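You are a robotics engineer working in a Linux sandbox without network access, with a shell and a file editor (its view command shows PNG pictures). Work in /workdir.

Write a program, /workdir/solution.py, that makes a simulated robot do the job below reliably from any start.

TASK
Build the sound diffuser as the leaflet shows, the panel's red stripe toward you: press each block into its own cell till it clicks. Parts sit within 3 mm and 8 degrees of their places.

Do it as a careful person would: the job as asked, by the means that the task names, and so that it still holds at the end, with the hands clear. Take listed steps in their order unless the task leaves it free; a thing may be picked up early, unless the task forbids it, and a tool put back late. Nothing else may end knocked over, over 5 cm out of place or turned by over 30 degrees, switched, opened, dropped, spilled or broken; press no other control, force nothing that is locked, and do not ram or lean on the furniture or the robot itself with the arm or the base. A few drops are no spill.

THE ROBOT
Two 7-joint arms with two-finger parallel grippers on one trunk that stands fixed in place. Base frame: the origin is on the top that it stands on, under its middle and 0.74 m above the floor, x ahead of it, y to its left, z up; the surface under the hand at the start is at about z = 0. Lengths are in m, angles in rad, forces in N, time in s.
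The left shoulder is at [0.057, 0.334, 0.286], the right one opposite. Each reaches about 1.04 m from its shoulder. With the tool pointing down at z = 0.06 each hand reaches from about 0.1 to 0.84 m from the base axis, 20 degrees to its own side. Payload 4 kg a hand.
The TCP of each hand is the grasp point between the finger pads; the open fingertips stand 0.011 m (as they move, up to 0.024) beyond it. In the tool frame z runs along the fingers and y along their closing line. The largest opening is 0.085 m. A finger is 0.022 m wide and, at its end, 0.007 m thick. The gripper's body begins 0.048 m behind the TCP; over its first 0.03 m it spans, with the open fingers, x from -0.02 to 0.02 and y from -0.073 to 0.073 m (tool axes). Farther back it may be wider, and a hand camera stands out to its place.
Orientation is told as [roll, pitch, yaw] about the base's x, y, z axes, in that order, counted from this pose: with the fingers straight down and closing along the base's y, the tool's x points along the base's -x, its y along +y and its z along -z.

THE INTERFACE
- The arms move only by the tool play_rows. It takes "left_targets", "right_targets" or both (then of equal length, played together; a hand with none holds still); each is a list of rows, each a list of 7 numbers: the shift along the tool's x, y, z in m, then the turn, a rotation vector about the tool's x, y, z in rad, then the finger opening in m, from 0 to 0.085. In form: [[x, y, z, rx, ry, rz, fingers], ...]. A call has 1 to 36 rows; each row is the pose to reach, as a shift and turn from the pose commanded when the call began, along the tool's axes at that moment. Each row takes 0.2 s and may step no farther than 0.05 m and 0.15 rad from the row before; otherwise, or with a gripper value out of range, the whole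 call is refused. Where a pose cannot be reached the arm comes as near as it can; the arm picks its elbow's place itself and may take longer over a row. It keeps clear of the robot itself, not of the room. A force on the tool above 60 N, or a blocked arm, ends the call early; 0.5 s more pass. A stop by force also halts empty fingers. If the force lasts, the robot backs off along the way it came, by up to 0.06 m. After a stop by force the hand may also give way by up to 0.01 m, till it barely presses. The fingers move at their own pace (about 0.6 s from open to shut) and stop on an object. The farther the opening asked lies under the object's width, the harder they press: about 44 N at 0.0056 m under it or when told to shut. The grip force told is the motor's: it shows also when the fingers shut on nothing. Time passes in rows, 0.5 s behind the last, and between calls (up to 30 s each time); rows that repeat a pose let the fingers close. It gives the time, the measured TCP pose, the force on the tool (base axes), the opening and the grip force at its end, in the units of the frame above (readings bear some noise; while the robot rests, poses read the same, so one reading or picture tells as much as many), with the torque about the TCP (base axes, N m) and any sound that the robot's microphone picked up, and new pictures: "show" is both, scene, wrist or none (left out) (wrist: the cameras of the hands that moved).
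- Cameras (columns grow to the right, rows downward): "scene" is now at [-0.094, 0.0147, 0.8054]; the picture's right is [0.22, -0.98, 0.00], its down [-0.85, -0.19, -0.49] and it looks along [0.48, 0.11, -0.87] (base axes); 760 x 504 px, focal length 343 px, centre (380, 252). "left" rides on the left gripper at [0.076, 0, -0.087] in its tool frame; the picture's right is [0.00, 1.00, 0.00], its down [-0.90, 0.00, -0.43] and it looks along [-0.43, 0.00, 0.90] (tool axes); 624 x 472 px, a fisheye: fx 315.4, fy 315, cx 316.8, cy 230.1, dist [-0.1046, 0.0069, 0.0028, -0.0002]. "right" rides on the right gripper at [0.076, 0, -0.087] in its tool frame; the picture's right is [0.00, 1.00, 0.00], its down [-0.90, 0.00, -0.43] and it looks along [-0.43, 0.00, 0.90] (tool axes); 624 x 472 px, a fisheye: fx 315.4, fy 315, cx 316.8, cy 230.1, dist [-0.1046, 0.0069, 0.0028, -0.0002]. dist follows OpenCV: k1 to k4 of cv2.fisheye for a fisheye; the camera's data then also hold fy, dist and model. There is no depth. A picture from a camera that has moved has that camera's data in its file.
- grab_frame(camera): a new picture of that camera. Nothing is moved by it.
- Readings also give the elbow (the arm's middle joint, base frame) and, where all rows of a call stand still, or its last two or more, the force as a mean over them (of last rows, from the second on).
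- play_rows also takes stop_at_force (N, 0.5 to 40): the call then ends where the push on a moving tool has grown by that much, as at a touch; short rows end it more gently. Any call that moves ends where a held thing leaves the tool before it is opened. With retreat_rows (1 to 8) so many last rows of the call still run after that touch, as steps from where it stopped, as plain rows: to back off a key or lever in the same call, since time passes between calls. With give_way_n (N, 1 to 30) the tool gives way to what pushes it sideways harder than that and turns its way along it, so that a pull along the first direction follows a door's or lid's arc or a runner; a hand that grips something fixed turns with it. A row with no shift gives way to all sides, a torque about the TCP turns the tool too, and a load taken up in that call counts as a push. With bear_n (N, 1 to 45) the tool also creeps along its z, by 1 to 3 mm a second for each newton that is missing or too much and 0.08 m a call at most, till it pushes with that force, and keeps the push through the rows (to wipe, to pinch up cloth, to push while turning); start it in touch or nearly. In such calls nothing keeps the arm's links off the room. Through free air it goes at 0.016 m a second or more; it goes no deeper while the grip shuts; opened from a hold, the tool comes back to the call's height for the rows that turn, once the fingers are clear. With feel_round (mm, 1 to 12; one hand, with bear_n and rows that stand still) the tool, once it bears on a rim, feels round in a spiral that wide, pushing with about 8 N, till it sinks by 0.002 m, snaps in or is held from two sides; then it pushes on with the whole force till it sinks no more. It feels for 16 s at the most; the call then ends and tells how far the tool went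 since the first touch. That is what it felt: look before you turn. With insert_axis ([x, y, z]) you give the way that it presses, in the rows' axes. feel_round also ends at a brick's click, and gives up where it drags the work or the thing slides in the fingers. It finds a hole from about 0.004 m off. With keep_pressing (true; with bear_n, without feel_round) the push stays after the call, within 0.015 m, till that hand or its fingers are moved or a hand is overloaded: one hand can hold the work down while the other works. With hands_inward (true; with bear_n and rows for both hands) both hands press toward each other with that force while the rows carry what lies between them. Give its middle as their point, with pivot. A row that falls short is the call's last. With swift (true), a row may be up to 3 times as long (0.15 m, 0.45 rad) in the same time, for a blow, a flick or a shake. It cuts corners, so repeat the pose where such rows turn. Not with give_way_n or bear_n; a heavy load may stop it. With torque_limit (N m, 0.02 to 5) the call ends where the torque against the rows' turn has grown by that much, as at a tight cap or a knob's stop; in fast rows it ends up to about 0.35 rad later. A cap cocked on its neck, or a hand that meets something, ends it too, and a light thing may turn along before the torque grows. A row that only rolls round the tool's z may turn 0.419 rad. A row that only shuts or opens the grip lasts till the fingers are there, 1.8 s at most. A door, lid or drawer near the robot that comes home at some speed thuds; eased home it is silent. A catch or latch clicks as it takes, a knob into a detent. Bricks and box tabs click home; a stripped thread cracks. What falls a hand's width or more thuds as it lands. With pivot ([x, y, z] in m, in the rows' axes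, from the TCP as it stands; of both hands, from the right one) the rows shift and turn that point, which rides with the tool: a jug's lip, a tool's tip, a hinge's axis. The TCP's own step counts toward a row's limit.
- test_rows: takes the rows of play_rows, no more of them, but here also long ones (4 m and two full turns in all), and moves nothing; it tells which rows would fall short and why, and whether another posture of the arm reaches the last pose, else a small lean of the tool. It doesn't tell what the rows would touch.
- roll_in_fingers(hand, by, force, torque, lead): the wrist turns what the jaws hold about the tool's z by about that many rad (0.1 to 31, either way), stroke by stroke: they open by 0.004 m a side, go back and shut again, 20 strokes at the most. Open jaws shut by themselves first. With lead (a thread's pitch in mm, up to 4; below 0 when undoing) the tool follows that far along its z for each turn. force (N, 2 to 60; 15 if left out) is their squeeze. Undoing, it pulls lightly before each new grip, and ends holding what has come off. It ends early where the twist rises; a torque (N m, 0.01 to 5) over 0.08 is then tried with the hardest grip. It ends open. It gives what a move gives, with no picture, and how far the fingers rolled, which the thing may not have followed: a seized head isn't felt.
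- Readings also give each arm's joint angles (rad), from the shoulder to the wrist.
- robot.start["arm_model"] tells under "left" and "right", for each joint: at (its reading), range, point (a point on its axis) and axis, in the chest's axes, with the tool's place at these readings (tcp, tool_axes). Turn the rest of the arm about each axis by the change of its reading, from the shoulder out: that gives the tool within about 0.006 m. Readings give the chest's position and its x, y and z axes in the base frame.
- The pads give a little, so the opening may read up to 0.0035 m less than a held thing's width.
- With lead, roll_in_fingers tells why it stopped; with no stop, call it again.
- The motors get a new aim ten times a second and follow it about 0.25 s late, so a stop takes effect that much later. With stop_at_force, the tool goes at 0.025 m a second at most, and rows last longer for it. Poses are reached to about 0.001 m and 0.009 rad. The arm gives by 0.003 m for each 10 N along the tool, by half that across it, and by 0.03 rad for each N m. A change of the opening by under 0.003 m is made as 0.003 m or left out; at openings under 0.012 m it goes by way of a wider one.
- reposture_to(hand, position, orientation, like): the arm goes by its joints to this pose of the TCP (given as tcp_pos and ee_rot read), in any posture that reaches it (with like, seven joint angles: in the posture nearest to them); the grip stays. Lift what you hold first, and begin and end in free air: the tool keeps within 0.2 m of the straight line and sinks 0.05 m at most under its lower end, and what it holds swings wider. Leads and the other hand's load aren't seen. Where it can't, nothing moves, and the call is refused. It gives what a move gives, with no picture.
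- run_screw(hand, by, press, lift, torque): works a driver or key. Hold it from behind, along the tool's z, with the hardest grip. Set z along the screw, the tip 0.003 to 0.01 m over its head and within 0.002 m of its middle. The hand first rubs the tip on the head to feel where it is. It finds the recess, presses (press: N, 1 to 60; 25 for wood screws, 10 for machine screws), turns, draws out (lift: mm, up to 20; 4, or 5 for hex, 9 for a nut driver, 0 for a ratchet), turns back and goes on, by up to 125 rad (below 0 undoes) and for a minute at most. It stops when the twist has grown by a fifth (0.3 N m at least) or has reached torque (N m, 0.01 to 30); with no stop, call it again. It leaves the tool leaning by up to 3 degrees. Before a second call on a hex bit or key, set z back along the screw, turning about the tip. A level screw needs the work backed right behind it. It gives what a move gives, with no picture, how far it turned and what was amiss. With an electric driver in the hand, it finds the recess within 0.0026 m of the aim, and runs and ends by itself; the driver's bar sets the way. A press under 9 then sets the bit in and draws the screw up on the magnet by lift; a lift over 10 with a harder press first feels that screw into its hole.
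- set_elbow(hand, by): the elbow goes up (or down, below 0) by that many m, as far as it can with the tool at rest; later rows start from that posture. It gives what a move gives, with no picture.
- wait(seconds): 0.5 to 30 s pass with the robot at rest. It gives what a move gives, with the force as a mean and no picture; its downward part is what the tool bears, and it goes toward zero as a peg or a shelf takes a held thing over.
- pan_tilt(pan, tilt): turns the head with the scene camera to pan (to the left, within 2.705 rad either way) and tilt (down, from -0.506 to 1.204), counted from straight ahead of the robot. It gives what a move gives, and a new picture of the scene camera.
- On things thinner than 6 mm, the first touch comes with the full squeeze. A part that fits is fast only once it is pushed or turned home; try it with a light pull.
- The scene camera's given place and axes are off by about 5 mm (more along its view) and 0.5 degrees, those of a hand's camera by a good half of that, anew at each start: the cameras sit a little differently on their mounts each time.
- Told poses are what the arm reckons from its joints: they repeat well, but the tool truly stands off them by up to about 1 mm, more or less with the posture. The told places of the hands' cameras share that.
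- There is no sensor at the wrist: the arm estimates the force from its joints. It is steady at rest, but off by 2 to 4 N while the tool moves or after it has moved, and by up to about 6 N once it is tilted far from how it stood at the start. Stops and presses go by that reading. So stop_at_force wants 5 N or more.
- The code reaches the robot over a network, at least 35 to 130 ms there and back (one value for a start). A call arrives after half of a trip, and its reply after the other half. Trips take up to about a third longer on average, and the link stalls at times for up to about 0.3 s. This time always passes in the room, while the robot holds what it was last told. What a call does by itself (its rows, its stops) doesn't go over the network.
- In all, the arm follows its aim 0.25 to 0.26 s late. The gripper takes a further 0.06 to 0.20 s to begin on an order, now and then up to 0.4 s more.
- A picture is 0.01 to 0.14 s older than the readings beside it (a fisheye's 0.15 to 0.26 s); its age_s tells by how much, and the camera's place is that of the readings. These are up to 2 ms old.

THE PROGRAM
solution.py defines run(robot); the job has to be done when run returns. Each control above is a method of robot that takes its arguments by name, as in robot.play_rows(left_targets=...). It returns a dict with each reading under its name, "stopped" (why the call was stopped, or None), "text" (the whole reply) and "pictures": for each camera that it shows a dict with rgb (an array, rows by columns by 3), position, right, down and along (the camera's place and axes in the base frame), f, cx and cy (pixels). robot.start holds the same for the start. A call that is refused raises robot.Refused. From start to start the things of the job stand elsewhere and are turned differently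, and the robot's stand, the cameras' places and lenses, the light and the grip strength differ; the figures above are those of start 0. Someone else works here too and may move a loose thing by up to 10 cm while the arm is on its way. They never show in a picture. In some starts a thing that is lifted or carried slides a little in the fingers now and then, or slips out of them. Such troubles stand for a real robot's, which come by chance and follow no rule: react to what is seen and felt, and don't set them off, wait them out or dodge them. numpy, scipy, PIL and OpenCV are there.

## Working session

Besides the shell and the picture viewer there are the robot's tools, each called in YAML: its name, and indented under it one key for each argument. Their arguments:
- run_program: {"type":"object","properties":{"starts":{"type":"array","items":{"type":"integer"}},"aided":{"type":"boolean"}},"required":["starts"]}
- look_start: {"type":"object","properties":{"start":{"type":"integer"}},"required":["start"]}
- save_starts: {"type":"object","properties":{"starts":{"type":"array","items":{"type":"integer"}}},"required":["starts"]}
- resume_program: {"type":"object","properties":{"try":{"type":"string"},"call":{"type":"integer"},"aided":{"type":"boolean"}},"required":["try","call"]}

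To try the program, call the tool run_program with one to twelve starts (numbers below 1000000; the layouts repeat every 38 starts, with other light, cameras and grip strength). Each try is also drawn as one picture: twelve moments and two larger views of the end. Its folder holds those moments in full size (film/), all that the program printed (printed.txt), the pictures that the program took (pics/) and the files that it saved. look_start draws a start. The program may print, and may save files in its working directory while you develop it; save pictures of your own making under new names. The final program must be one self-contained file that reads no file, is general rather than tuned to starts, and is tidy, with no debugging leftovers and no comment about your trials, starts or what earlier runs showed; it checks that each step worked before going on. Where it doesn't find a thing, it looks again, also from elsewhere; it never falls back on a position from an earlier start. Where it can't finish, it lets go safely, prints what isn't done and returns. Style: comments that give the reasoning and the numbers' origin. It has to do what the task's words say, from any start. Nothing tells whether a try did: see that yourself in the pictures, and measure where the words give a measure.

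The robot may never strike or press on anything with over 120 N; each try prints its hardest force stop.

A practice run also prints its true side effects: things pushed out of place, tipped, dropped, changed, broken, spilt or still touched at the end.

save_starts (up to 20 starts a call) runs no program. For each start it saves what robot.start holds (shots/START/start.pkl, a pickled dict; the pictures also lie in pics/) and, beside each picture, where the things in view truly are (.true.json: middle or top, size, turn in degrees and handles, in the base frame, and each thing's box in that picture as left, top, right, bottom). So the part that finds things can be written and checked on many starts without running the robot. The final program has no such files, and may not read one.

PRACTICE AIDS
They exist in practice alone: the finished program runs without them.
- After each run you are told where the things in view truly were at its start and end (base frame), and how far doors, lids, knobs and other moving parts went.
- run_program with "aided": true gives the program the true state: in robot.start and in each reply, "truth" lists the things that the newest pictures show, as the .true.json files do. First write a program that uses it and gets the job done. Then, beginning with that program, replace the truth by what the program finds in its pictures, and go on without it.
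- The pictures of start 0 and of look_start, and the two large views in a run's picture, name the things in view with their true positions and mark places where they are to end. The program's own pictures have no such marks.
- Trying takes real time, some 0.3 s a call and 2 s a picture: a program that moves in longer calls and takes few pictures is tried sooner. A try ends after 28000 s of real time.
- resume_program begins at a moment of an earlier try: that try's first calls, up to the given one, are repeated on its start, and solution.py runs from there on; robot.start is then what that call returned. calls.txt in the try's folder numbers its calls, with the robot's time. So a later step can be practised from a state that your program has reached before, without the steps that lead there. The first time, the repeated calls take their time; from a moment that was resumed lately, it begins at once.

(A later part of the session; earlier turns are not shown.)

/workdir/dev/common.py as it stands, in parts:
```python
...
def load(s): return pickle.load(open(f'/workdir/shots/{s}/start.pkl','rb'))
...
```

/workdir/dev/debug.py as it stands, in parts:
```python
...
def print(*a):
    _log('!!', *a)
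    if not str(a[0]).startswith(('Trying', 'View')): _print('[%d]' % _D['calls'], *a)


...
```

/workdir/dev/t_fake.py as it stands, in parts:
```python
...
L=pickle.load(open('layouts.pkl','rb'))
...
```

```bash
cd /workdir/dev; python -c "
import pickle; L=pickle.load(open('layouts38.pkl','rb')); print([s for s in L if len(L[s][2])==16])"; python t_fake.py -v 23 | cut -c1-130 | sed -n 12,32p; python t_fake.py -v 22 | grep -B3 -A2 "falls short\|no brown" | cut -c1-150 | head -30
```

```text
[0, 2, 3, 5, 9, 10, 11, 12, 13, 16, 20, 21, 23, 24, 26, 32, 33, 34, 35, 37]
  take right yellow [0.579 0.115 0.028] h1 cost 6.6 z [ 0.468  0.175 -0.866] t 366 cpu 5
Trying again: no yellow block is in sight and in reach
  reposture right [-0.976  0.026 -0.401  1.794  0.011  1.323  2.114] [-1.749  0.558 -1.788  1.777  0.543  1.508  0.028]
  take right yellow [0.16  0.24  0.027] h0 cost 2.0 z [ 0. -0. -1.] t 473 cpu 7
  take right yellow [0.318 0.147 0.025] h1 cost 6.6 z [ 0.148  0.312 -0.938] t 505 cpu 8
  take right yellow [0.12  0.08  0.036] h0 cost 0.0 z [ 0. -0. -1.] t 530 cpu 8
  take right yellow [0.81  0.068 0.019] h1 cost 7.1 z [ 0.705 -0.051 -0.707] t 556 cpu 8
  take right yellow [0.3   0.22  0.028] h2 cost 11.7 z [-0.585  0.397 -0.707] t 577 cpu 9
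  take right yellow [0.16  0.24  0.028] h2 cost 11.7 z [-0.308  0.636 -0.707] t 595 cpu 11
  take right yellow [0.3   0.2   0.028] h2 cost 11.9 z [ 0.281  0.414 -0.866] t 620 cpu 12
  take right yellow [0.34  0.18  0.027] h2 cost 11.9 z [ 0.281  0.414 -0.866] t 637 cpu 12
  take right yellow [0.16  0.04  0.036] h2 cost 11.9 z [-0.414  0.281 -0.866] t 662 cpu 13
  take right yellow [0.22  0.06  0.036] h2 cost 11.9 z [-0.45  -0.218 -0.866] t 680 cpu 13
  take right yellow [0.12  0.08  0.036] h2 cost 11.7 z [-0.636 -0.308 -0.707] t 697 cpu 13
  take right yellow [0.22  0.24  0.028] h2 cost 11.9 z [-0.414  0.281 -0.866] t 717 cpu 15
  take right yellow [0.36  0.18  0.028] h2 cost 11.9 z [-0.414  0.281 -0.866] t 734 cpu 15
  take right yellow [0.4   0.18  0.027] h2 cost 11.9 z [-0.414  0.281 -0.866] t 751 cpu 15
  take right yellow [ 0.16  -0.02   0.036] h2 cost 11.9 z [-0.414  0.281 -0.866] t 769 cpu 16
  take right yellow [0.34  0.24  0.028] h2 cost 11.7 z [-0.585  0.397 -0.707] t 788 cpu 16
  take right yellow [0.26  0.28  0.028] h2 cost 11.7 z [-0.585  0.397 -0.707] t 805 cpu 17
  take right yellow [0.16  0.24  0.028] h2 cost 11.9 z [-0.414  0.281 -0.866] t 822 cpu 19
  take left brown [ 0.666 -0.079  0.028] h1 cost 6.6 z [ 0.413 -0.282 -0.866] t 798 cpu 9
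  take left brown [0.5   0.22  0.019] h1 cost 7.4 z [-0.216  0.451 -0.866] t 836 cpu 11
  take left brown [0.52  0.2   0.052] h0 cost 0.0 z [-0.  0. -1.] t 862 cpu 11
Trying again: no brown block is in sight and in reach
Trying again: no brown block is in sight and in reach
  take right brown [ 0.1   -0.12   0.028] h1 cost 7.4 z [-0.225 -0.446 -0.866] t 937 cpu 15
  take right brown [0.12  0.18  0.052] h0 cost 0.0 z [ 0. -0. -1.] t 963 cpu 16
  take left brown [ 0.194 -0.071  0.028] h1 cost 8.3 z [-0.505 -0.324 -0.8  ] t 993 cpu 17
  take left brown [ 0.18  -0.04   0.028] h1 cost 6.4 z [ 0.289  0.408 -0.866] t 1014 cpu 17
  take left brown [ 0.12  -0.2    0.052] h1 cost 6.9 z [-0.443 -0.299 -0.845] t 1039 cpu 23
   !! falls short left [ 0.162 -0.172  0.174]
Trying again: the fingers touched something on their way down
   !! falls short left [0.378 0.11  0.344]
Trying again: the left arm was stopped on its way
   !! falls short left [0.331 0.358 0.325]
Trying again: the left arm was stopped on its way
  reposture left [-1.302  0.309 -1.556  1.783  3.341 -1.456 -2.675] [-1.748  0.558 -1.788  1.777  0.544  1.509  0.028]
```

```bash
cd /workdir; ls; ls dev dev/parts; wc -l dev/parts/*.py; cat dev/mk.sh dev/build.sh
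```

```text
dev
pics
runs
shots
solution.py
start0
dev:
build.sh
col.py
common.py
core.py
dbgio.py
debug.py
e1.py
kin_test.py
layouts.pkl
layouts38.pkl
lg.sh
mini.py
mk.sh
mklay.log
mklay.py
mklay38.py
o0.jpg
o19.jpg
parts
sheet.py
sheet0.jpg
sheet12.jpg
sheet18.jpg
sheet2.py
sheet24.jpg
sheet30.jpg
sheet36.jpg
sheet6.jpg
sub.py
t1.py
t_cal.py
t_dbg.py
t_f.py
t_fake.py
t_fit.py
t_glare.py
t_head.py
t_leaf.py
t_look.py
t_meas.py
t_panel.py
t_phantom.py
t_prof.py
t_replay.py
t_s2.py
t_s3.py
t_s4.py
t_scale.py
t_survey.py
v.jpg
v.png
v2.jpg
view.py

dev/parts:
10_geom.py
20_arm.py
30_view.py
40_blocks.py
50_leaflet.py
60_bench.py
70_plan.py
80_job.py
  160 dev/parts/10_geom.py
  173 dev/parts/20_arm.py
  247 dev/parts/30_view.py
  222 dev/parts/40_blocks.py
   76 dev/parts/50_leaflet.py
  133 dev/parts/60_bench.py
  234 dev/parts/70_plan.py
  388 dev/parts/80_job.py
 1633 total
#!/bin/bash
# usage: mk.sh [STOP_SEATED [STOP_T [RESUME]]]  -> debug solution.py
cd /workdir; dev/build.sh; (cat dev/core.py dev/debug.py; echo; echo "STOP_SEATED, STOP_T, DROP, RESUME = ${1:-99}, ${2:-3000}, ${3:-0}, ${4:-None}") > solution.py; python -c "import solution"
#!/bin/bash
cd /workdir; cat dev/parts/[0-9]*.py > dev/core.py
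```

```bash
cd /workdir/dev; cat parts/10_geom.py parts/20_arm.py
```

```text
import itertools
from collections import namedtuple

import cv2
import numpy as np
from scipy.optimize import least_squares
from scipy.spatial.transform import Rotation
from scipy.special import ndtr

# ---------------------------------------------------------------- the kit
# Lengths are in m. The kit's sizes were measured on the parts; where the parts are is
# always taken from the pictures.
SIDE = 0.038                      # every block is this square
LENGTH = {"white": 0.030, "yellow": 0.055, "teal": 0.080, "brown": 0.105}  # leaflet's order
COUNT = {"white": 5, "yellow": 4, "teal": 4, "brown": 4}                   # leaflet's parts list
CHAMFER, BEVEL = 0.0018, 0.0008   # round a block's foot, and round its head; only the foot clicks in
COLS, ROWS = 5, 4                 # cells along the stripe, and away from it
PITCH, WALL, RIM = 0.042, 0.003, 0.012
BOARD_TOP, CELL_FLOOR, PANEL_TOP = 0.009, 0.027, 0.039
PANEL_HALF = np.array([COLS, ROWS]) * PITCH / 2 - WALL / 2 + RIM
BOARD_HALF = np.array([0.345, 0.138])  # the building board, with the panel in its middle
STRIPE_HALF = np.array([0.030, 0.0035])

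UP = np.array([0.0, 0.0, 1.0])
DOWN_R = np.diag([-1.0, 1.0, -1.0])    # the tool's axes at roll = pitch = yaw = 0


class Failed(Exception):
    """A step did not work; the caller looks again or gives up."""


# ---------------------------------------------------------------- poses and boxes
def unit(v):
    return v / (np.linalg.norm(v, axis=-1, keepdims=True) + 1e-12)


def rot(v):
    """Rotation matrix (or a stack of them) of a rotation vector."""
    v = np.asarray(v, float)
    return cv2.Rodrigues(v)[0] if v.ndim == 1 else Rotation.from_rotvec(v).as_matrix()


def rotvec(R):
    return Rotation.from_matrix(R).as_rotvec()


def angle(Ra, Rb):
    return float(np.arccos(np.clip((np.trace(Ra.T @ Rb) - 1) / 2, -1, 1)))


def swing(a, b):
    """Rotation vector of the shortest turn from direction a to direction b."""
    n = np.cross(a, b)
    return unit(n) * np.arctan2(np.linalg.norm(n), a @ b)


def tool(yaw=0.0, pitch=0.0):
    """Tool axes; a negative pitch swings the fingers away from the hand camera."""
    return rot(UP * yaw) @ rot([0.0, pitch, 0.0]) @ DOWN_R


class Pose(namedtuple("Pose", "p R")):
    """A place and axes (the columns of R)."""

    def __matmul__(self, other):
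        return Pose(self.p + self.R @ other.p, self.R @ other.R)

    def inv(self):
        return Pose(-self.R.T @ self.p, self.R.T)

    def shifted(self, d):
        return Pose(self.p + d, self.R)

    def apply(self, points):
        return points @ self.R.T + self.p


CORNERS = np.array(list(itertools.product((-1.0, 1.0), repeat=3)))


class Boxes(namedtuple("Boxes", "c R h")):
    """A stack of boxes: middles, axes and half sizes."""

    @staticmethod
    def spans(rows):
        """From rows of x0, x1, y0, y1, z0, z1."""
        s = np.array(rows, float).reshape(-1, 3, 2)
        return Boxes(s.mean(2), np.tile(np.eye(3), (len(s), 1, 1)), np.abs(s[..., 1] - s[..., 0]) / 2)

    @staticmethod
    def join(parts):
        return Boxes(*(np.concatenate(f) for f in zip(Boxes.spans([]), *parts)))

    @staticmethod
    def bars(a, b, radius):
        """Square bars from the points a to the points b."""
        z = unit(b - a)
        x = unit(np.cross(z, [0.6, 0.8, 0.01]))
        h = np.c_[np.full((len(z), 2), radius), np.linalg.norm(b - a, axis=1) / 2 + radius / 2]
        return Boxes((a + b) / 2, np.stack([x, np.cross(z, x), z], -1), h)

    def pick(self, which):
        return Boxes(*(f[which] for f in self))

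    def at(self, *poses):
        """These boxes carried to each of the poses, pose by pose."""
        p, R = np.array([a.p for a in poses]), np.array([a.R for a in poses])
        return Boxes((p[:, None] + np.einsum("nij,mj->nmi", R, self.c)).reshape(-1, 3),
                     (R[:, None] @ self.R[None]).reshape(-1, 3, 3), np.tile(self.h, (len(p), 1)))

    def corners(self):
        return self.c[:, None] + np.einsum("nij,nkj->nki", self.R, CORNERS * self.h[:, None])

    def gaps(self, other, far=0.03):
        """Each box's clearance from the other boxes (separating axes), capped at far."""
        out = np.full(len(self.c), far)
        reach = [np.einsum("nij,nj->ni", np.abs(b.R), b.h) for b in (self, other)]
        near = np.abs(self.c[:, None] - other.c[None]) < reach[0][:, None] + reach[1][None] + far
        i, j = np.nonzero(near.all(2))
        if len(i):
            A, B = self.R[i].transpose(0, 2, 1), other.R[j].transpose(0, 2, 1)
            axes = np.concatenate([A, B, unit(np.cross(A[:, :, None], B[:, None])).reshape(-1, 9, 3)], 1)
            gap = (np.abs(axes @ (other.c[j] - self.c[i])[..., None])
                   - np.abs(axes @ self.R[i]) @ self.h[i][..., None]
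                   - np.abs(axes @ other.R[j]) @ other.h[j][..., None])[..., 0]
            gap[np.linalg.norm(axes, axis=2) < 0.5] = -1.0  # parallel edges give no axis
            np.minimum.at(out, i, gap.max(1))
        return out

    def hide(self, eye, points):
        """Which of the points lie behind one of the boxes, seen from the eye."""
        o = np.einsum("nji,nj->ni", self.R, eye - self.c)[:, None]
        d = np.einsum("nji,mj->nmi", self.R, points - eye) + 1e-12
        a, b = (-self.h[:, None] - o) / d, (self.h[:, None] - o) / d
        enter, leave = np.minimum(a, b).max(2), np.maximum(a, b).min(2)
        return ((enter < leave) & (enter < 0.995) & (leave > 0)).any(0)


def half_size(colour):
    return np.array([SIDE, SIDE, LENGTH[colour]]) / 2


class Block:
    """A block; the z axis of its pose runs along its length."""

    def __init__(self, colour, pose, heading=0.0):
        self.colour, self.pose, self.half = colour, pose, half_size(colour)
        self.heading = heading   # evidence that z points to its head (above 0) or to its foot
        self.seen_from = np.inf  # from how far off its pose was measured
        self.sure = 2.0          # how surely it is a block; see Patch.support

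    def foot_toward(self, direction):
        """Whether an end points that way and has been seen to be the foot."""
        way = self.pose.R[:, 2] @ direction
        return abs(way) > 0.2 and self.heading * np.sign(way) < -0.5

    def box(self, grow=0.0):
        return Boxes(self.pose.p[None], self.pose.R[None], self.half[None] + grow)


# ---------------------------------------------------------------- the hand and the arm
OPEN = 0.085
ROW_SHIFT, ROW_TURN = 0.045, 0.14  # just under what one row may step
WRIST = 0.31                       # from the TCP back to the wrist's middle (arm model)
LINK_RADIUS = 0.05
EASY_SWING = 0.8                   # rad; with the elbow so far out, all joints have room both ways
PADS, PALM = [0, 1, 3, 4], [2, 5, 6]  # which of the hand's boxes its own camera sees


def tip_reach(opening):
    """How far the fingertips stand beyond the TCP: they swing on links 57 mm long,
    from 24 mm when shut to 11 mm when open."""
    return 0.0243 - 0.057 + np.sqrt(0.057 ** 2 - (opening / 2 - 0.006) ** 2)


def pad_reach(opening):
    """From the TCP to where the pads grip: half a pad's width short of the fingertips."""
    return tip_reach(opening) - 0.011


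def hand_boxes(opening):
    """The hand's outline in the tool's axes, measured with the other hand's camera."""
    y, t = opening / 2, tip_reach(opening)
    rows = []
    for s in (-1, 1):
        rows += [[-0.011, 0.011, s * y, s * (y + 0.0075), t - 0.038, t],              # pad
                 [-0.009, 0.009, s * y, s * (y + 0.014), t - 0.040, t - 0.005],        # its back
                 [-0.017, 0.017, s * y, s * (y + 0.033), t - 0.062, t - 0.038]]        # knuckle
    wide = max(0.069, y + 0.033)
    rows += [[-0.020, 0.020, -wide, wide, -0.100, -0.048],       # palm and links
             [-0.040, 0.040, -0.040, 0.040, -WRIST, -0.098],     # housing and wrist
             [-0.053, -0.030, -0.020, 0.020, -0.122, -0.084],    # plug box
             [0.035, 0.102, -0.020, 0.020, -0.128, -0.084],      # hand camera
             [0.035, 0.082, -0.047, 0.047, -0.172, -0.134]]      # sensor head
    return Boxes.spans(rows)


def line(a, b, step=ROW_SHIFT, turns=0):
    """Poses from a (left out) to b, a row apart. The lean and the turn about the vertical
    change evenly, so the fingers keep pointing downward; turns adds whole turns, to go
    the other way round."""
    leans = [swing(-UP, x.R[:, 2]) for x in (a, b)]
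    yaws = [rotvec(rot(-lean) @ x.R @ DOWN_R)[2] for lean, x in zip(leans, (a, b))]
    turn = (yaws[1] - yaws[0] + np.pi) % (2 * np.pi) - np.pi
    turn -= np.copysign(2 * np.pi * turns, turn)
    lean = np.linalg.norm(leans[1] - leans[0])
    n = int(max(np.linalg.norm(b.p - a.p) / step, (np.hypot(turn, lean) + 0.3 * lean) / ROW_TURN)) + 1
    return [Pose(a.p + (b.p - a.p) * k, rot(leans[0] + (leans[1] - leans[0]) * k) @ tool(yaws[0] + turn * k))
            for k in np.arange(1, n + 1) / n]


class Arm:
    """One arm: its kinematics, its latest readings and what it holds."""

    def __init__(self, robot, name):
        self.robot, self.name = robot, name
        self.side = 1.0 if name == "left" else -1.0
        model, chest = robot.start["arm_model"][name], np.array(robot.start["chest position"])
        self.zero, self.range = np.array(model["at"]), np.array(model["range"])
        self.points, self.axes = np.array(model["point"]) + chest, unit(np.array(model["axis"]))
        self.tcp = Pose(np.array(model["tcp"]) + chest, np.array(model["tool_axes"]).T)
        self.shoulder = self.points[1]
        self.read(robot.start)
        self.opening, self.arrived, self.clicked = OPEN, True, False
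        self.give = np.zeros(3)   # by how much a push holds the tool off its commanded place
        self.held = None          # the Block in the fingers, its pose in the tool's axes
        self.camera_error = None  # see calibrate

    def read(self, reply):
        get = lambda key: np.array(reply[f"{self.name}_{key}"])
        self.pose = Pose(get("tcp_pos"), Rotation.from_euler("xyz", get("ee_rot")).as_matrix() @ DOWN_R)
        self.q, self.force, self.width = get("joint angles"), get("ft_force"), float(get("gripper_width"))

    def forward(self, q):
        """The tool's pose, and each joint's point and axis, at these joint angles."""
        R, t, points, axes = np.eye(3), np.zeros(3), np.empty((7, 3)), np.empty((7, 3))
        for i in range(7):
            points[i], axes[i] = R @ self.points[i] + t, R @ self.axes[i]
            R = R @ rot(self.axes[i] * (q[i] - self.zero[i]))
            t = points[i] - R @ self.points[i]
        return Pose(t, R) @ self.tcp, points, axes

    def follow(self, q, poses):
        """Predict the joints along a path: the arm goes by least joint motion. Gives the last
        joint angles and the links' points for each pose, or None where the path comes near a
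        joint's end (the arm would then swing its elbow far out to make up for it)."""
        margin = np.array([0.15, 0.15, 0.15, 0.04, 0.15, 0.08, 0.15])
        low = np.minimum(self.range[:, 0] + margin, q - 0.01)
        high = np.maximum(self.range[:, 1] - margin, q + 0.01)
        low[3] = min(0.25, q[3] - 0.01)  # a nearly straight elbow follows badly
        links = []
        now, points, axes = self.forward(q)
        for goal in poses:
            for _ in range(8):
                error = np.r_[goal.p - now.p, cv2.Rodrigues(goal.R @ now.R.T)[0][:, 0]]
                if np.abs(error[:3]).max() < 0.001 and np.abs(error[3:]).max() < 0.004:
                    break
                J = np.vstack([np.cross(axes, now.p - points).T, axes.T])
                step = J.T @ np.linalg.solve(J @ J.T + 1e-5 * np.eye(6), error)
                q = q + step * min(1.0, 0.12 / np.abs(step).max())
                now, points, axes = self.forward(q)
            else:
                return None
            if (q < low).any() or (q > high).any():
                return None
            links.append(points[[1, 3, 5]])
        return q, np.array(links)

    def boxes(self, q=None):
        """The arm's links and its hand, where they are now or at these joint angles."""
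        pose, points, _ = self.forward(self.q if q is None else q)
        return Boxes.bars(points[[1, 3]], points[[3, 5]], LINK_RADIUS), hand_boxes(self.width).at(pose)

    def elbow(self, q):
        """How far the elbow is swung outward from the top of its circle (rad), and by how much it
        would sink between the top and the circle's side."""
        shoulder, elbow, wrist = self.forward(q)[1][[1, 3, 5]]
        axis = unit(wrist - shoulder)
        top = UP - axis * axis[2]
        up, out = (elbow - shoulder) @ unit(top), (elbow - shoulder) @ unit(np.cross(top, axis)) * self.side
        return np.arctan2(out, up), np.hypot(out, up) * np.linalg.norm(top)

    def stretch(self, pose):
        """At this pose, the distance from shoulder to wrist and how far the wrist bends with the elbow at ease."""
        upper, fore = np.linalg.norm(np.diff(self.points[[1, 3, 5]], axis=0), axis=1)
        axis = pose.p - pose.R[:, 2] * WRIST - self.shoulder
        far = np.linalg.norm(axis)
        axis, along = axis / far, np.clip((far ** 2 + fore ** 2 - upper ** 2) / (2 * far * fore), -1, 1)
        elbow = rot(axis * -self.side * EASY_SWING) @ unit(UP - axis * axis[2])
        return far, np.arccos((axis * along - elbow * np.sqrt(1 - along ** 2)) @ pose.R[:, 2])

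    def awkward(self, q):
        """Whether the elbow has drifted over the top, or a joint has turned over or toward its end."""
        return self.elbow(q)[0] < 0.05 or min(q[1], q[5]) < 0 or np.abs(q[[0, 2, 4]]).max() > 2.7

    def ease(self):
        """Swing the elbow back if it has drifted far from where it is at ease; the tool stays at rest."""
        swung, drop = self.elbow(self.q)
        if 0.05 < swung < 0.5 or swung > 1.25:
            self.read(self.robot.set_elbow(hand=self.name, by=float(drop * (np.cos(EASY_SWING) - np.cos(swung)))))

    def reposture(self, pose, joints):
        turn = Rotation.from_matrix(pose.R @ DOWN_R).as_euler("xyz")
        self.read(self.robot.reposture_to(hand=self.name, position=pose.p.tolist(), orientation=turn.tolist(), like=joints))

    def play(self, poses, opening=None, hold=0, **options):
        """Go through the poses, then stand for hold rows; gives why it was stopped, or None. Rows count
        from the pose last commanded. Unless the tool is pushing, that is taken to be the measured one,
        so errors cannot add up."""
        self.opening = self.opening if opening is None else opening
        poses = list(poses) + [(poses or [self.pose])[-1]] * hold
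        while True:
            aim = self.pose.shifted(self.give)
            poses[:1] = line(aim, poses[0], step=0.049)
            rows, back = [], aim.inv()
            for pose in poses[:36]:
                local = back @ pose
                row = np.r_[local.p, rotvec(local.R), self.opening]
                if rows and np.linalg.norm(row[3:6] - rows[-1][3:6]) > 0.149:
                    break  # far from the call's first pose, rotation vectors step wider
                rows.append(row)
            targets = {f"{self.name}_targets": np.round(rows, 6).tolist()}
            reply = self.robot.play_rows(**targets, show="none", **options)
            self.read(reply)
            self.clicked |= "snap" in str(reply.get("heard"))
            goal, poses = poses[len(rows) - 1], poses[len(rows):]
            short = goal.p - self.pose.p
            self.arrived = np.linalg.norm(short) < 0.012 and angle(goal.R, self.pose.R) < 0.06
            self.give = short * ("stop_at_force" in options and not reply["stopped"] and np.linalg.norm(short) > 0.004)
            if reply["stopped"] or not self.arrived or not poses:
                return reply["stopped"]
```

```bash
cd /workdir/dev; cat parts/70_plan.py
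```

```text
# ---------------------------------------------------------------- planning
HOVER, LIFT = 0.10, 0.07     # the hand looks from so far back along its fingers, and lifts so far
REACH = (0.27, 0.715)        # from shoulder to wrist, with the elbow off both its ends
BEND = 2.04                  # the end of the wrist's bend (arm model)
HANDLING = 5.0               # what one more handling costs; more than any awkward grasp or long way
STEEPEST = np.radians(62)    # the most that the hand leans; flatter, its housing meets the bench
SQUEEZE = 0.008              # the opening asked lies so far under a block's width: the full grip

# Skewed grasps, for blocks that are hemmed in or lie crosswise at the end of the reach.
SKEWS = [(roll, yaw) for roll in (0.0, 0.22, -0.22, 0.44, -0.44) for yaw in (0.0, 0.3, -0.3, 0.55, -0.55)][1:]

Grasp = namedtuple("Grasp", "cost handlings block pose width opening")


def backed(pose, distance=HOVER):
    return pose.shifted(-pose.R[:, 2] * distance)


def hand_room(poses, opening, width, obstacles):
    """For each pose, the clearance that the hand has on its way in or out along its fingers, with
    the fingers at that opening and at the block's width. Parts behind the fingers are told 5 mm
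    less than they have, as they are placed less surely."""
    hand, back = hand_boxes(opening), UP * HOVER / 2
    parts = Boxes.join([Boxes(hand.c - back, hand.R, hand.h + back), hand_boxes(width).pick(PADS)])
    gaps = parts.at(*poses).gaps(obstacles, 0.02).reshape(len(poses), -1)
    gaps[:, [i for i in range(len(hand.c)) if i not in PADS]] -= 0.005
    return gaps.min(1)


def strain(arm, pose):
    """A cost for a wrist near the ends of its reach or its bend at the pose, backed off from it or
    lifted; infinite beyond them."""
    far, bend = zip(*(arm.stretch(p) for p in (pose, backed(pose), pose.shifted(UP * LIFT))))
    if min(far) < REACH[0] or max(far) > REACH[1] or max(bend) > BEND + 0.2:
        return np.inf
    return (15 * max(0, REACH[0] + 0.06 - min(far)) + 15 * max(0, max(far) - REACH[1] + 0.05)
            + 6 * max(0, max(bend) - BEND + 0.3))


def tried(earlier, pose):
    """A cost for being near poses that have been of no use."""
    return sum(1.5 + 4 * (angle(pose.R, R) < 0.2) for p, R in earlier if np.linalg.norm(pose.p - p) < 0.03)


def effort(arm, pose):
    """A cost for the way to the pose; it also keeps an arm to its own side."""
    return np.linalg.norm(pose.p - arm.pose.p) + 0.15 * angle(pose.R, arm.pose.R) + 3 * max(0, -arm.side * pose.p[1] - 0.08)


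def handlings(block, pose, width):
    """How often the block, once taken at this pose, has yet to be set down before it can go into its
    cell, and a cost for how awkward that is. One held by its head goes straight in; one held aslant
    by its head is first stood up; one held otherwise is first laid down in the open; one held
    straight by its foot has to be taken again aslant before it can be laid down."""
    hand = hand_boxes(width).at(pose).corners() - block.pose.p
    facing = -pose.R[:, 2] @ block.pose.R  # how squarely each pair of faces looks toward the hand
    standing = abs(block.pose.R[2, 2]) > 0.7

    def awkward(axis):
        """The cost of setting it down on the far one of these faces; the hand must stay over that face."""
        over = (hand @ block.pose.R[:, axis] * np.sign(facing[axis])).min() + block.half[axis]
        slant = np.arccos(min(1.0, abs(facing[axis])))
        return slant + 30 * max(0, 0.025 - over) if slant < STEEPEST and over > 0.005 else np.inf

    if not block.foot_toward(-pose.R[:, 2]):
        if abs(facing[2]) > 0.9999 and np.abs(pose.inv().apply(block.pose.p)[:2]).max() < 1e-4:
            return 0, 0.0
        if awkward(2) < np.inf:
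            return 1, awkward(2)
    lying = min(awkward(0), awkward(1)) if standing else 0.0
    return (2, lying) if lying < np.inf else (3, 0.0)


def grasps(block, obstacles, skews=((0.0, 0.0),)):
    """Ways to take the block, the best for each direction of the hand. skews: by how much the jaws
    are rolled and yawed off the block's faces; the pads turn it square as they shut."""
    found = []
    for axis, (roll, yaw) in itertools.product(range(3), skews):
        width, across = 2 * block.half[axis], block.pose.R[:, axis]
        if abs(across[2]) > 0.72 or width > 0.06:
            continue
        top, end = sorted((k for k in range(3) if k != axis), key=lambda k: -abs(block.pose.R[2, k]))
        up = block.pose.R[:, top] * np.sign(block.pose.R[2, top])
        along = np.cross(across, up)
        skew = rot(along * roll + up * yaw)
        # The fingertips go 21 mm down its sides, which keeps them 4 mm over a seated block of
        # the next lower colour; on a white one 14 mm, which keeps them 4 mm over the panel.
        depth = min(0.021, 2 * block.half[top] - 0.016)
        span = min(block.half[end] - 0.014, 0.03)
        options = []
        for lean, flip in itertools.product(np.radians(np.arange(-60, 61, 15)), (1, -1)):
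            z = -up * np.cos(lean) - along * np.sin(lean)
            R = np.stack([np.cross(flip * across, z), flip * across, z], 1)
            if -(skew @ z)[2] < np.cos(STEEPEST):
                continue
            for shift in np.linspace(-span, span, 3 + 2 * (span > 0.01)):
                pads = block.pose.p + along * shift + up * (block.half[top] - depth + 0.011 * np.cos(lean))
                square, pose = (backed(Pose(pads, axes), pad_reach(width)) for axes in (R, skew @ R))
                count, cost = handlings(block, square, width)
                count = max(count, int(bool(roll or yaw)))  # it may stay askew, and then has to be set down
                cost += HANDLING * count + 0.5 * abs(lean) + 15 * abs(shift) + 5 * abs(roll) + 3 * abs(yaw)
                options.append(((lean, flip), Grasp(cost, count, block, pose, width, OPEN)))
        poses, best = [grasp.pose for _, grasp in options], {}
        for slack in (0.012, 0.022, 0.034, 0.047)[:4 if roll or yaw else 2] if poses else ():
            opening = min(OPEN, width + slack)
            rooms = hand_room(poses, opening, width, obstacles)
            owns = hand_boxes(opening).at(*poses).gaps(block.box()).reshape(len(poses), -1).min(1)
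            for (way, grasp), room, own in zip(options, rooms, owns):
                cost = grasp.cost + 200 * max(0, 0.012 - room) + 120 * max(0, 0.011 - own)
                if room > 0.002 and own > 0.003 and (way not in best or cost < best[way].cost):
                    best[way] = grasp._replace(cost=cost, opening=opening)
        found += best.values()
    return found


def load_boxes(arm):
    """The hand and what it holds, in the tool's axes."""
    return Boxes.join([hand_boxes(arm.width), arm.held.box()] if arm.held else [hand_boxes(OPEN), hand_boxes(arm.width)])


def arm_follows(arm, q, poses, obstacles):
    """The joint angles after the path, or None if the arm cannot follow it with its links clear."""
    result = arm.follow(q, poses)
    if result is None:
        return None
    shoulder, elbow, wrist = np.moveaxis(result[1], 1, 0)
    links = Boxes.bars(np.vstack([(shoulder + elbow) / 2, elbow]), np.vstack([elbow, wrist]), LINK_RADIUS)
    return result[0] if links.gaps(obstacles).min() > 0.01 else None


def route(arm, goal, then, obstacles):
    """A clear path to the goal from which the arm can go on through the poses in then, or None.
    The lowest is taken, so that a block that slips has not far to fall."""
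    start, parts = arm.pose, load_boxes(arm)
    room = lambda poses: parts.at(*poses).gaps(obstacles).reshape(len(poses), -1).min(1)
    at_ends = room([start, goal])
    if at_ends[1] < 0.003:
        return None
    middle = np.array([0.38, 0.15 * arm.side, 0.28])  # the arm is at ease there at any yaw
    then = [pose for a, b in zip([goal] + then, then) for pose in line(a, b)]
    makeshift = None
    for by_middle, turns in itertools.product((False, True), (0, 1)):
        plain = line(start, goal, turns=turns)
        if by_middle:
            via = Pose(middle, plain[len(plain) // 2].R)
            plain = line(start, via) + line(via, goal)
        misses = 0
        for height, slope in [(0, 0)] + list(itertools.product((0.17, 0.21, 0.26, 0.32), (1.0, 1e6))):
            path = [start]
            for pose in [start] + plain + [goal]:
                top = min(height, *(end.p[2] + slope * (np.linalg.norm(pose.p[:2] - end.p[:2]) + 1e-5) for end in (start, goal)))
                path += line(path[-1], pose.shifted(UP * max(0, top - pose.p[2])))
            path = path[2:] + line(path[-1], goal)
            # 2 cm of room are wanted, less only near an end that has less.
            from_ends = np.linalg.norm(np.array([pose.p for pose in path])[:, None] - [start.p, goal.p], axis=2)
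            if (room(path) < np.minimum(0.02, (at_ends - 0.003 + 0.15 * from_ends).min(1))).any():
                continue
            q = arm_follows(arm, arm.q, path + then, obstacles)
            if q is not None and not arm.awkward(q):
                return path
            makeshift = makeshift or (path if q is not None else None)
            misses += 1
            if misses == 2:
                break
    return makeshift


def open_spots(bench, obstacles):
    """Level places on the bench or the board with their room: the distance to the nearest thing."""
    spots = grid(np.arange(0.12, 0.72, 0.02), np.arange(-0.32, 0.31, 0.02), 0.0).reshape(-1, 3)
    off_board = (np.abs(bench.panel.inv().apply(spots)[:, :2]) - BOARD_HALF).max(1)
    spots[:, 2] = np.where(off_board < 0, BOARD_TOP, 0.0)
    tall = obstacles.pick(obstacles.corners()[..., 2].max(1) > BOARD_TOP + 0.005)
    posts = Boxes.bars(spots, spots + UP * 0.15, 0.0)
    return spots, posts.gaps(tall, 0.12), np.abs(off_board)


def set_down_poses(arm, bench, obstacles, used):
    """Tool poses for setting the held block down in the open, the best first: on its foot if the
    hand's lean allows it, else lying, and so that it can be taken again in a better way. used: poses
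    that have not led on."""
    block, (spots, room, off_edge) = arm.held, open_spots(bench, obstacles)
    # A block that slips should neither fall among the seated ones nor off the bench's open edge.
    way = arm.pose.p + (spots - arm.pose.p) * np.linspace(0, 1, 12)[:, None, None]
    length = np.linalg.norm(spots - arm.pose.p, axis=1)
    carry = length * (1 + 3 * bench.over_panel(way, 0.03).mean(0)) + 8 * np.maximum(0, spots[:, 1] - BENCH_Y[1] + 0.17)
    found = []
    for axis, left in enumerate((1, 1, 2 if block.foot_toward(-UP) else 0)):  # the handlings left after it
        down = block.pose.R[:, axis] * np.sign(block.pose.R[2, axis])
        if down[2] < np.cos(STEEPEST + 0.1):
            continue
        level = rot(swing(arm.pose.R @ down, -UP)) @ arm.pose.R
        radius = np.linalg.norm(np.delete(block.half, axis))
        # It has to be taken again from above, which this arm does best 0.35 to 0.6 m from its shoulder.
        far = np.linalg.norm((spots - arm.shoulder)[:, :2], axis=1)
        costs = (carry + np.linalg.norm(spots - bench.panel.p, axis=1)
                 + 20 * np.maximum(0, np.abs(far - 0.47) - 0.12) + 15 * np.maximum(0, radius + 0.06 - room))
        costs[(room < radius + 0.025) | (off_edge < radius + 0.015)] = np.inf
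        chosen = []
        for i in np.argsort(costs)[:np.isfinite(costs).sum()]:
            if len(chosen) < 14 and all(np.linalg.norm(spots[i] - spots[j]) > 0.05 for j in chosen):
                chosen.append(i)
        options = [(costs[i], Pose(spots[i] + UP * block.half[axis] - R @ block.pose.p, R))
                   for i in chosen for R in rot(np.outer(np.arange(12) * np.pi / 6, UP)) @ level]
        clear = hand_room([pose for _, pose in options], OPEN, arm.width, obstacles) if options else []
        for (cost, pose), gap in zip(options, clear):
            cost += 60 * (0.015 - gap) + 0.3 * angle(pose.R, arm.pose.R) + strain(arm, pose) + tried(used, pose)
            if gap > 0.002 and cost < np.inf:
                found.append((HANDLING * left + cost, pose, left))
    makeshifts = []
    for _, pose, left in sorted(found, key=lambda f: f[0])[:80]:
        again = grasps(Block(block.colour, pose @ block.pose, block.heading), bench.obstacles())
        if any(g.handlings <= left and g.cost + strain(arm, g.pose) < HANDLING * left + 2.5 for g in again):
            yield pose
        else:
            makeshifts.append(pose)
    yield from makeshifts


def seat_pose(panel, cell, block, quarter):
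    """The tool's pose with the held block seated in the cell, turned by so many quarter turns."""
    upright = Pose(block.pose.p, block.pose.R * ([1, 1, 1] if block.pose.R[2, 2] < 0 else [1, -1, -1]))
    return panel @ cell_pose(cell, block.colour) @ Pose(np.zeros(3), rot(UP * quarter * np.pi / 2)) @ upright.inv()


def held_by_head(block):
    """Whether the block stands foot first along the fingers, square to the pads, well centred and
    gripped deeply enough."""
    axis = block.pose.R[:, 2] * np.sign(block.pose.R[2, 2])
    head = block.pose.p - axis * block.half[2]
    return (axis[2] > np.cos(0.26) and abs(head[0]) < 0.009 and tip_reach(SIDE) - head[2] > 0.007
            and np.abs(block.pose.R[1]).max() > np.cos(0.04) and not block.foot_toward(-UP))
```

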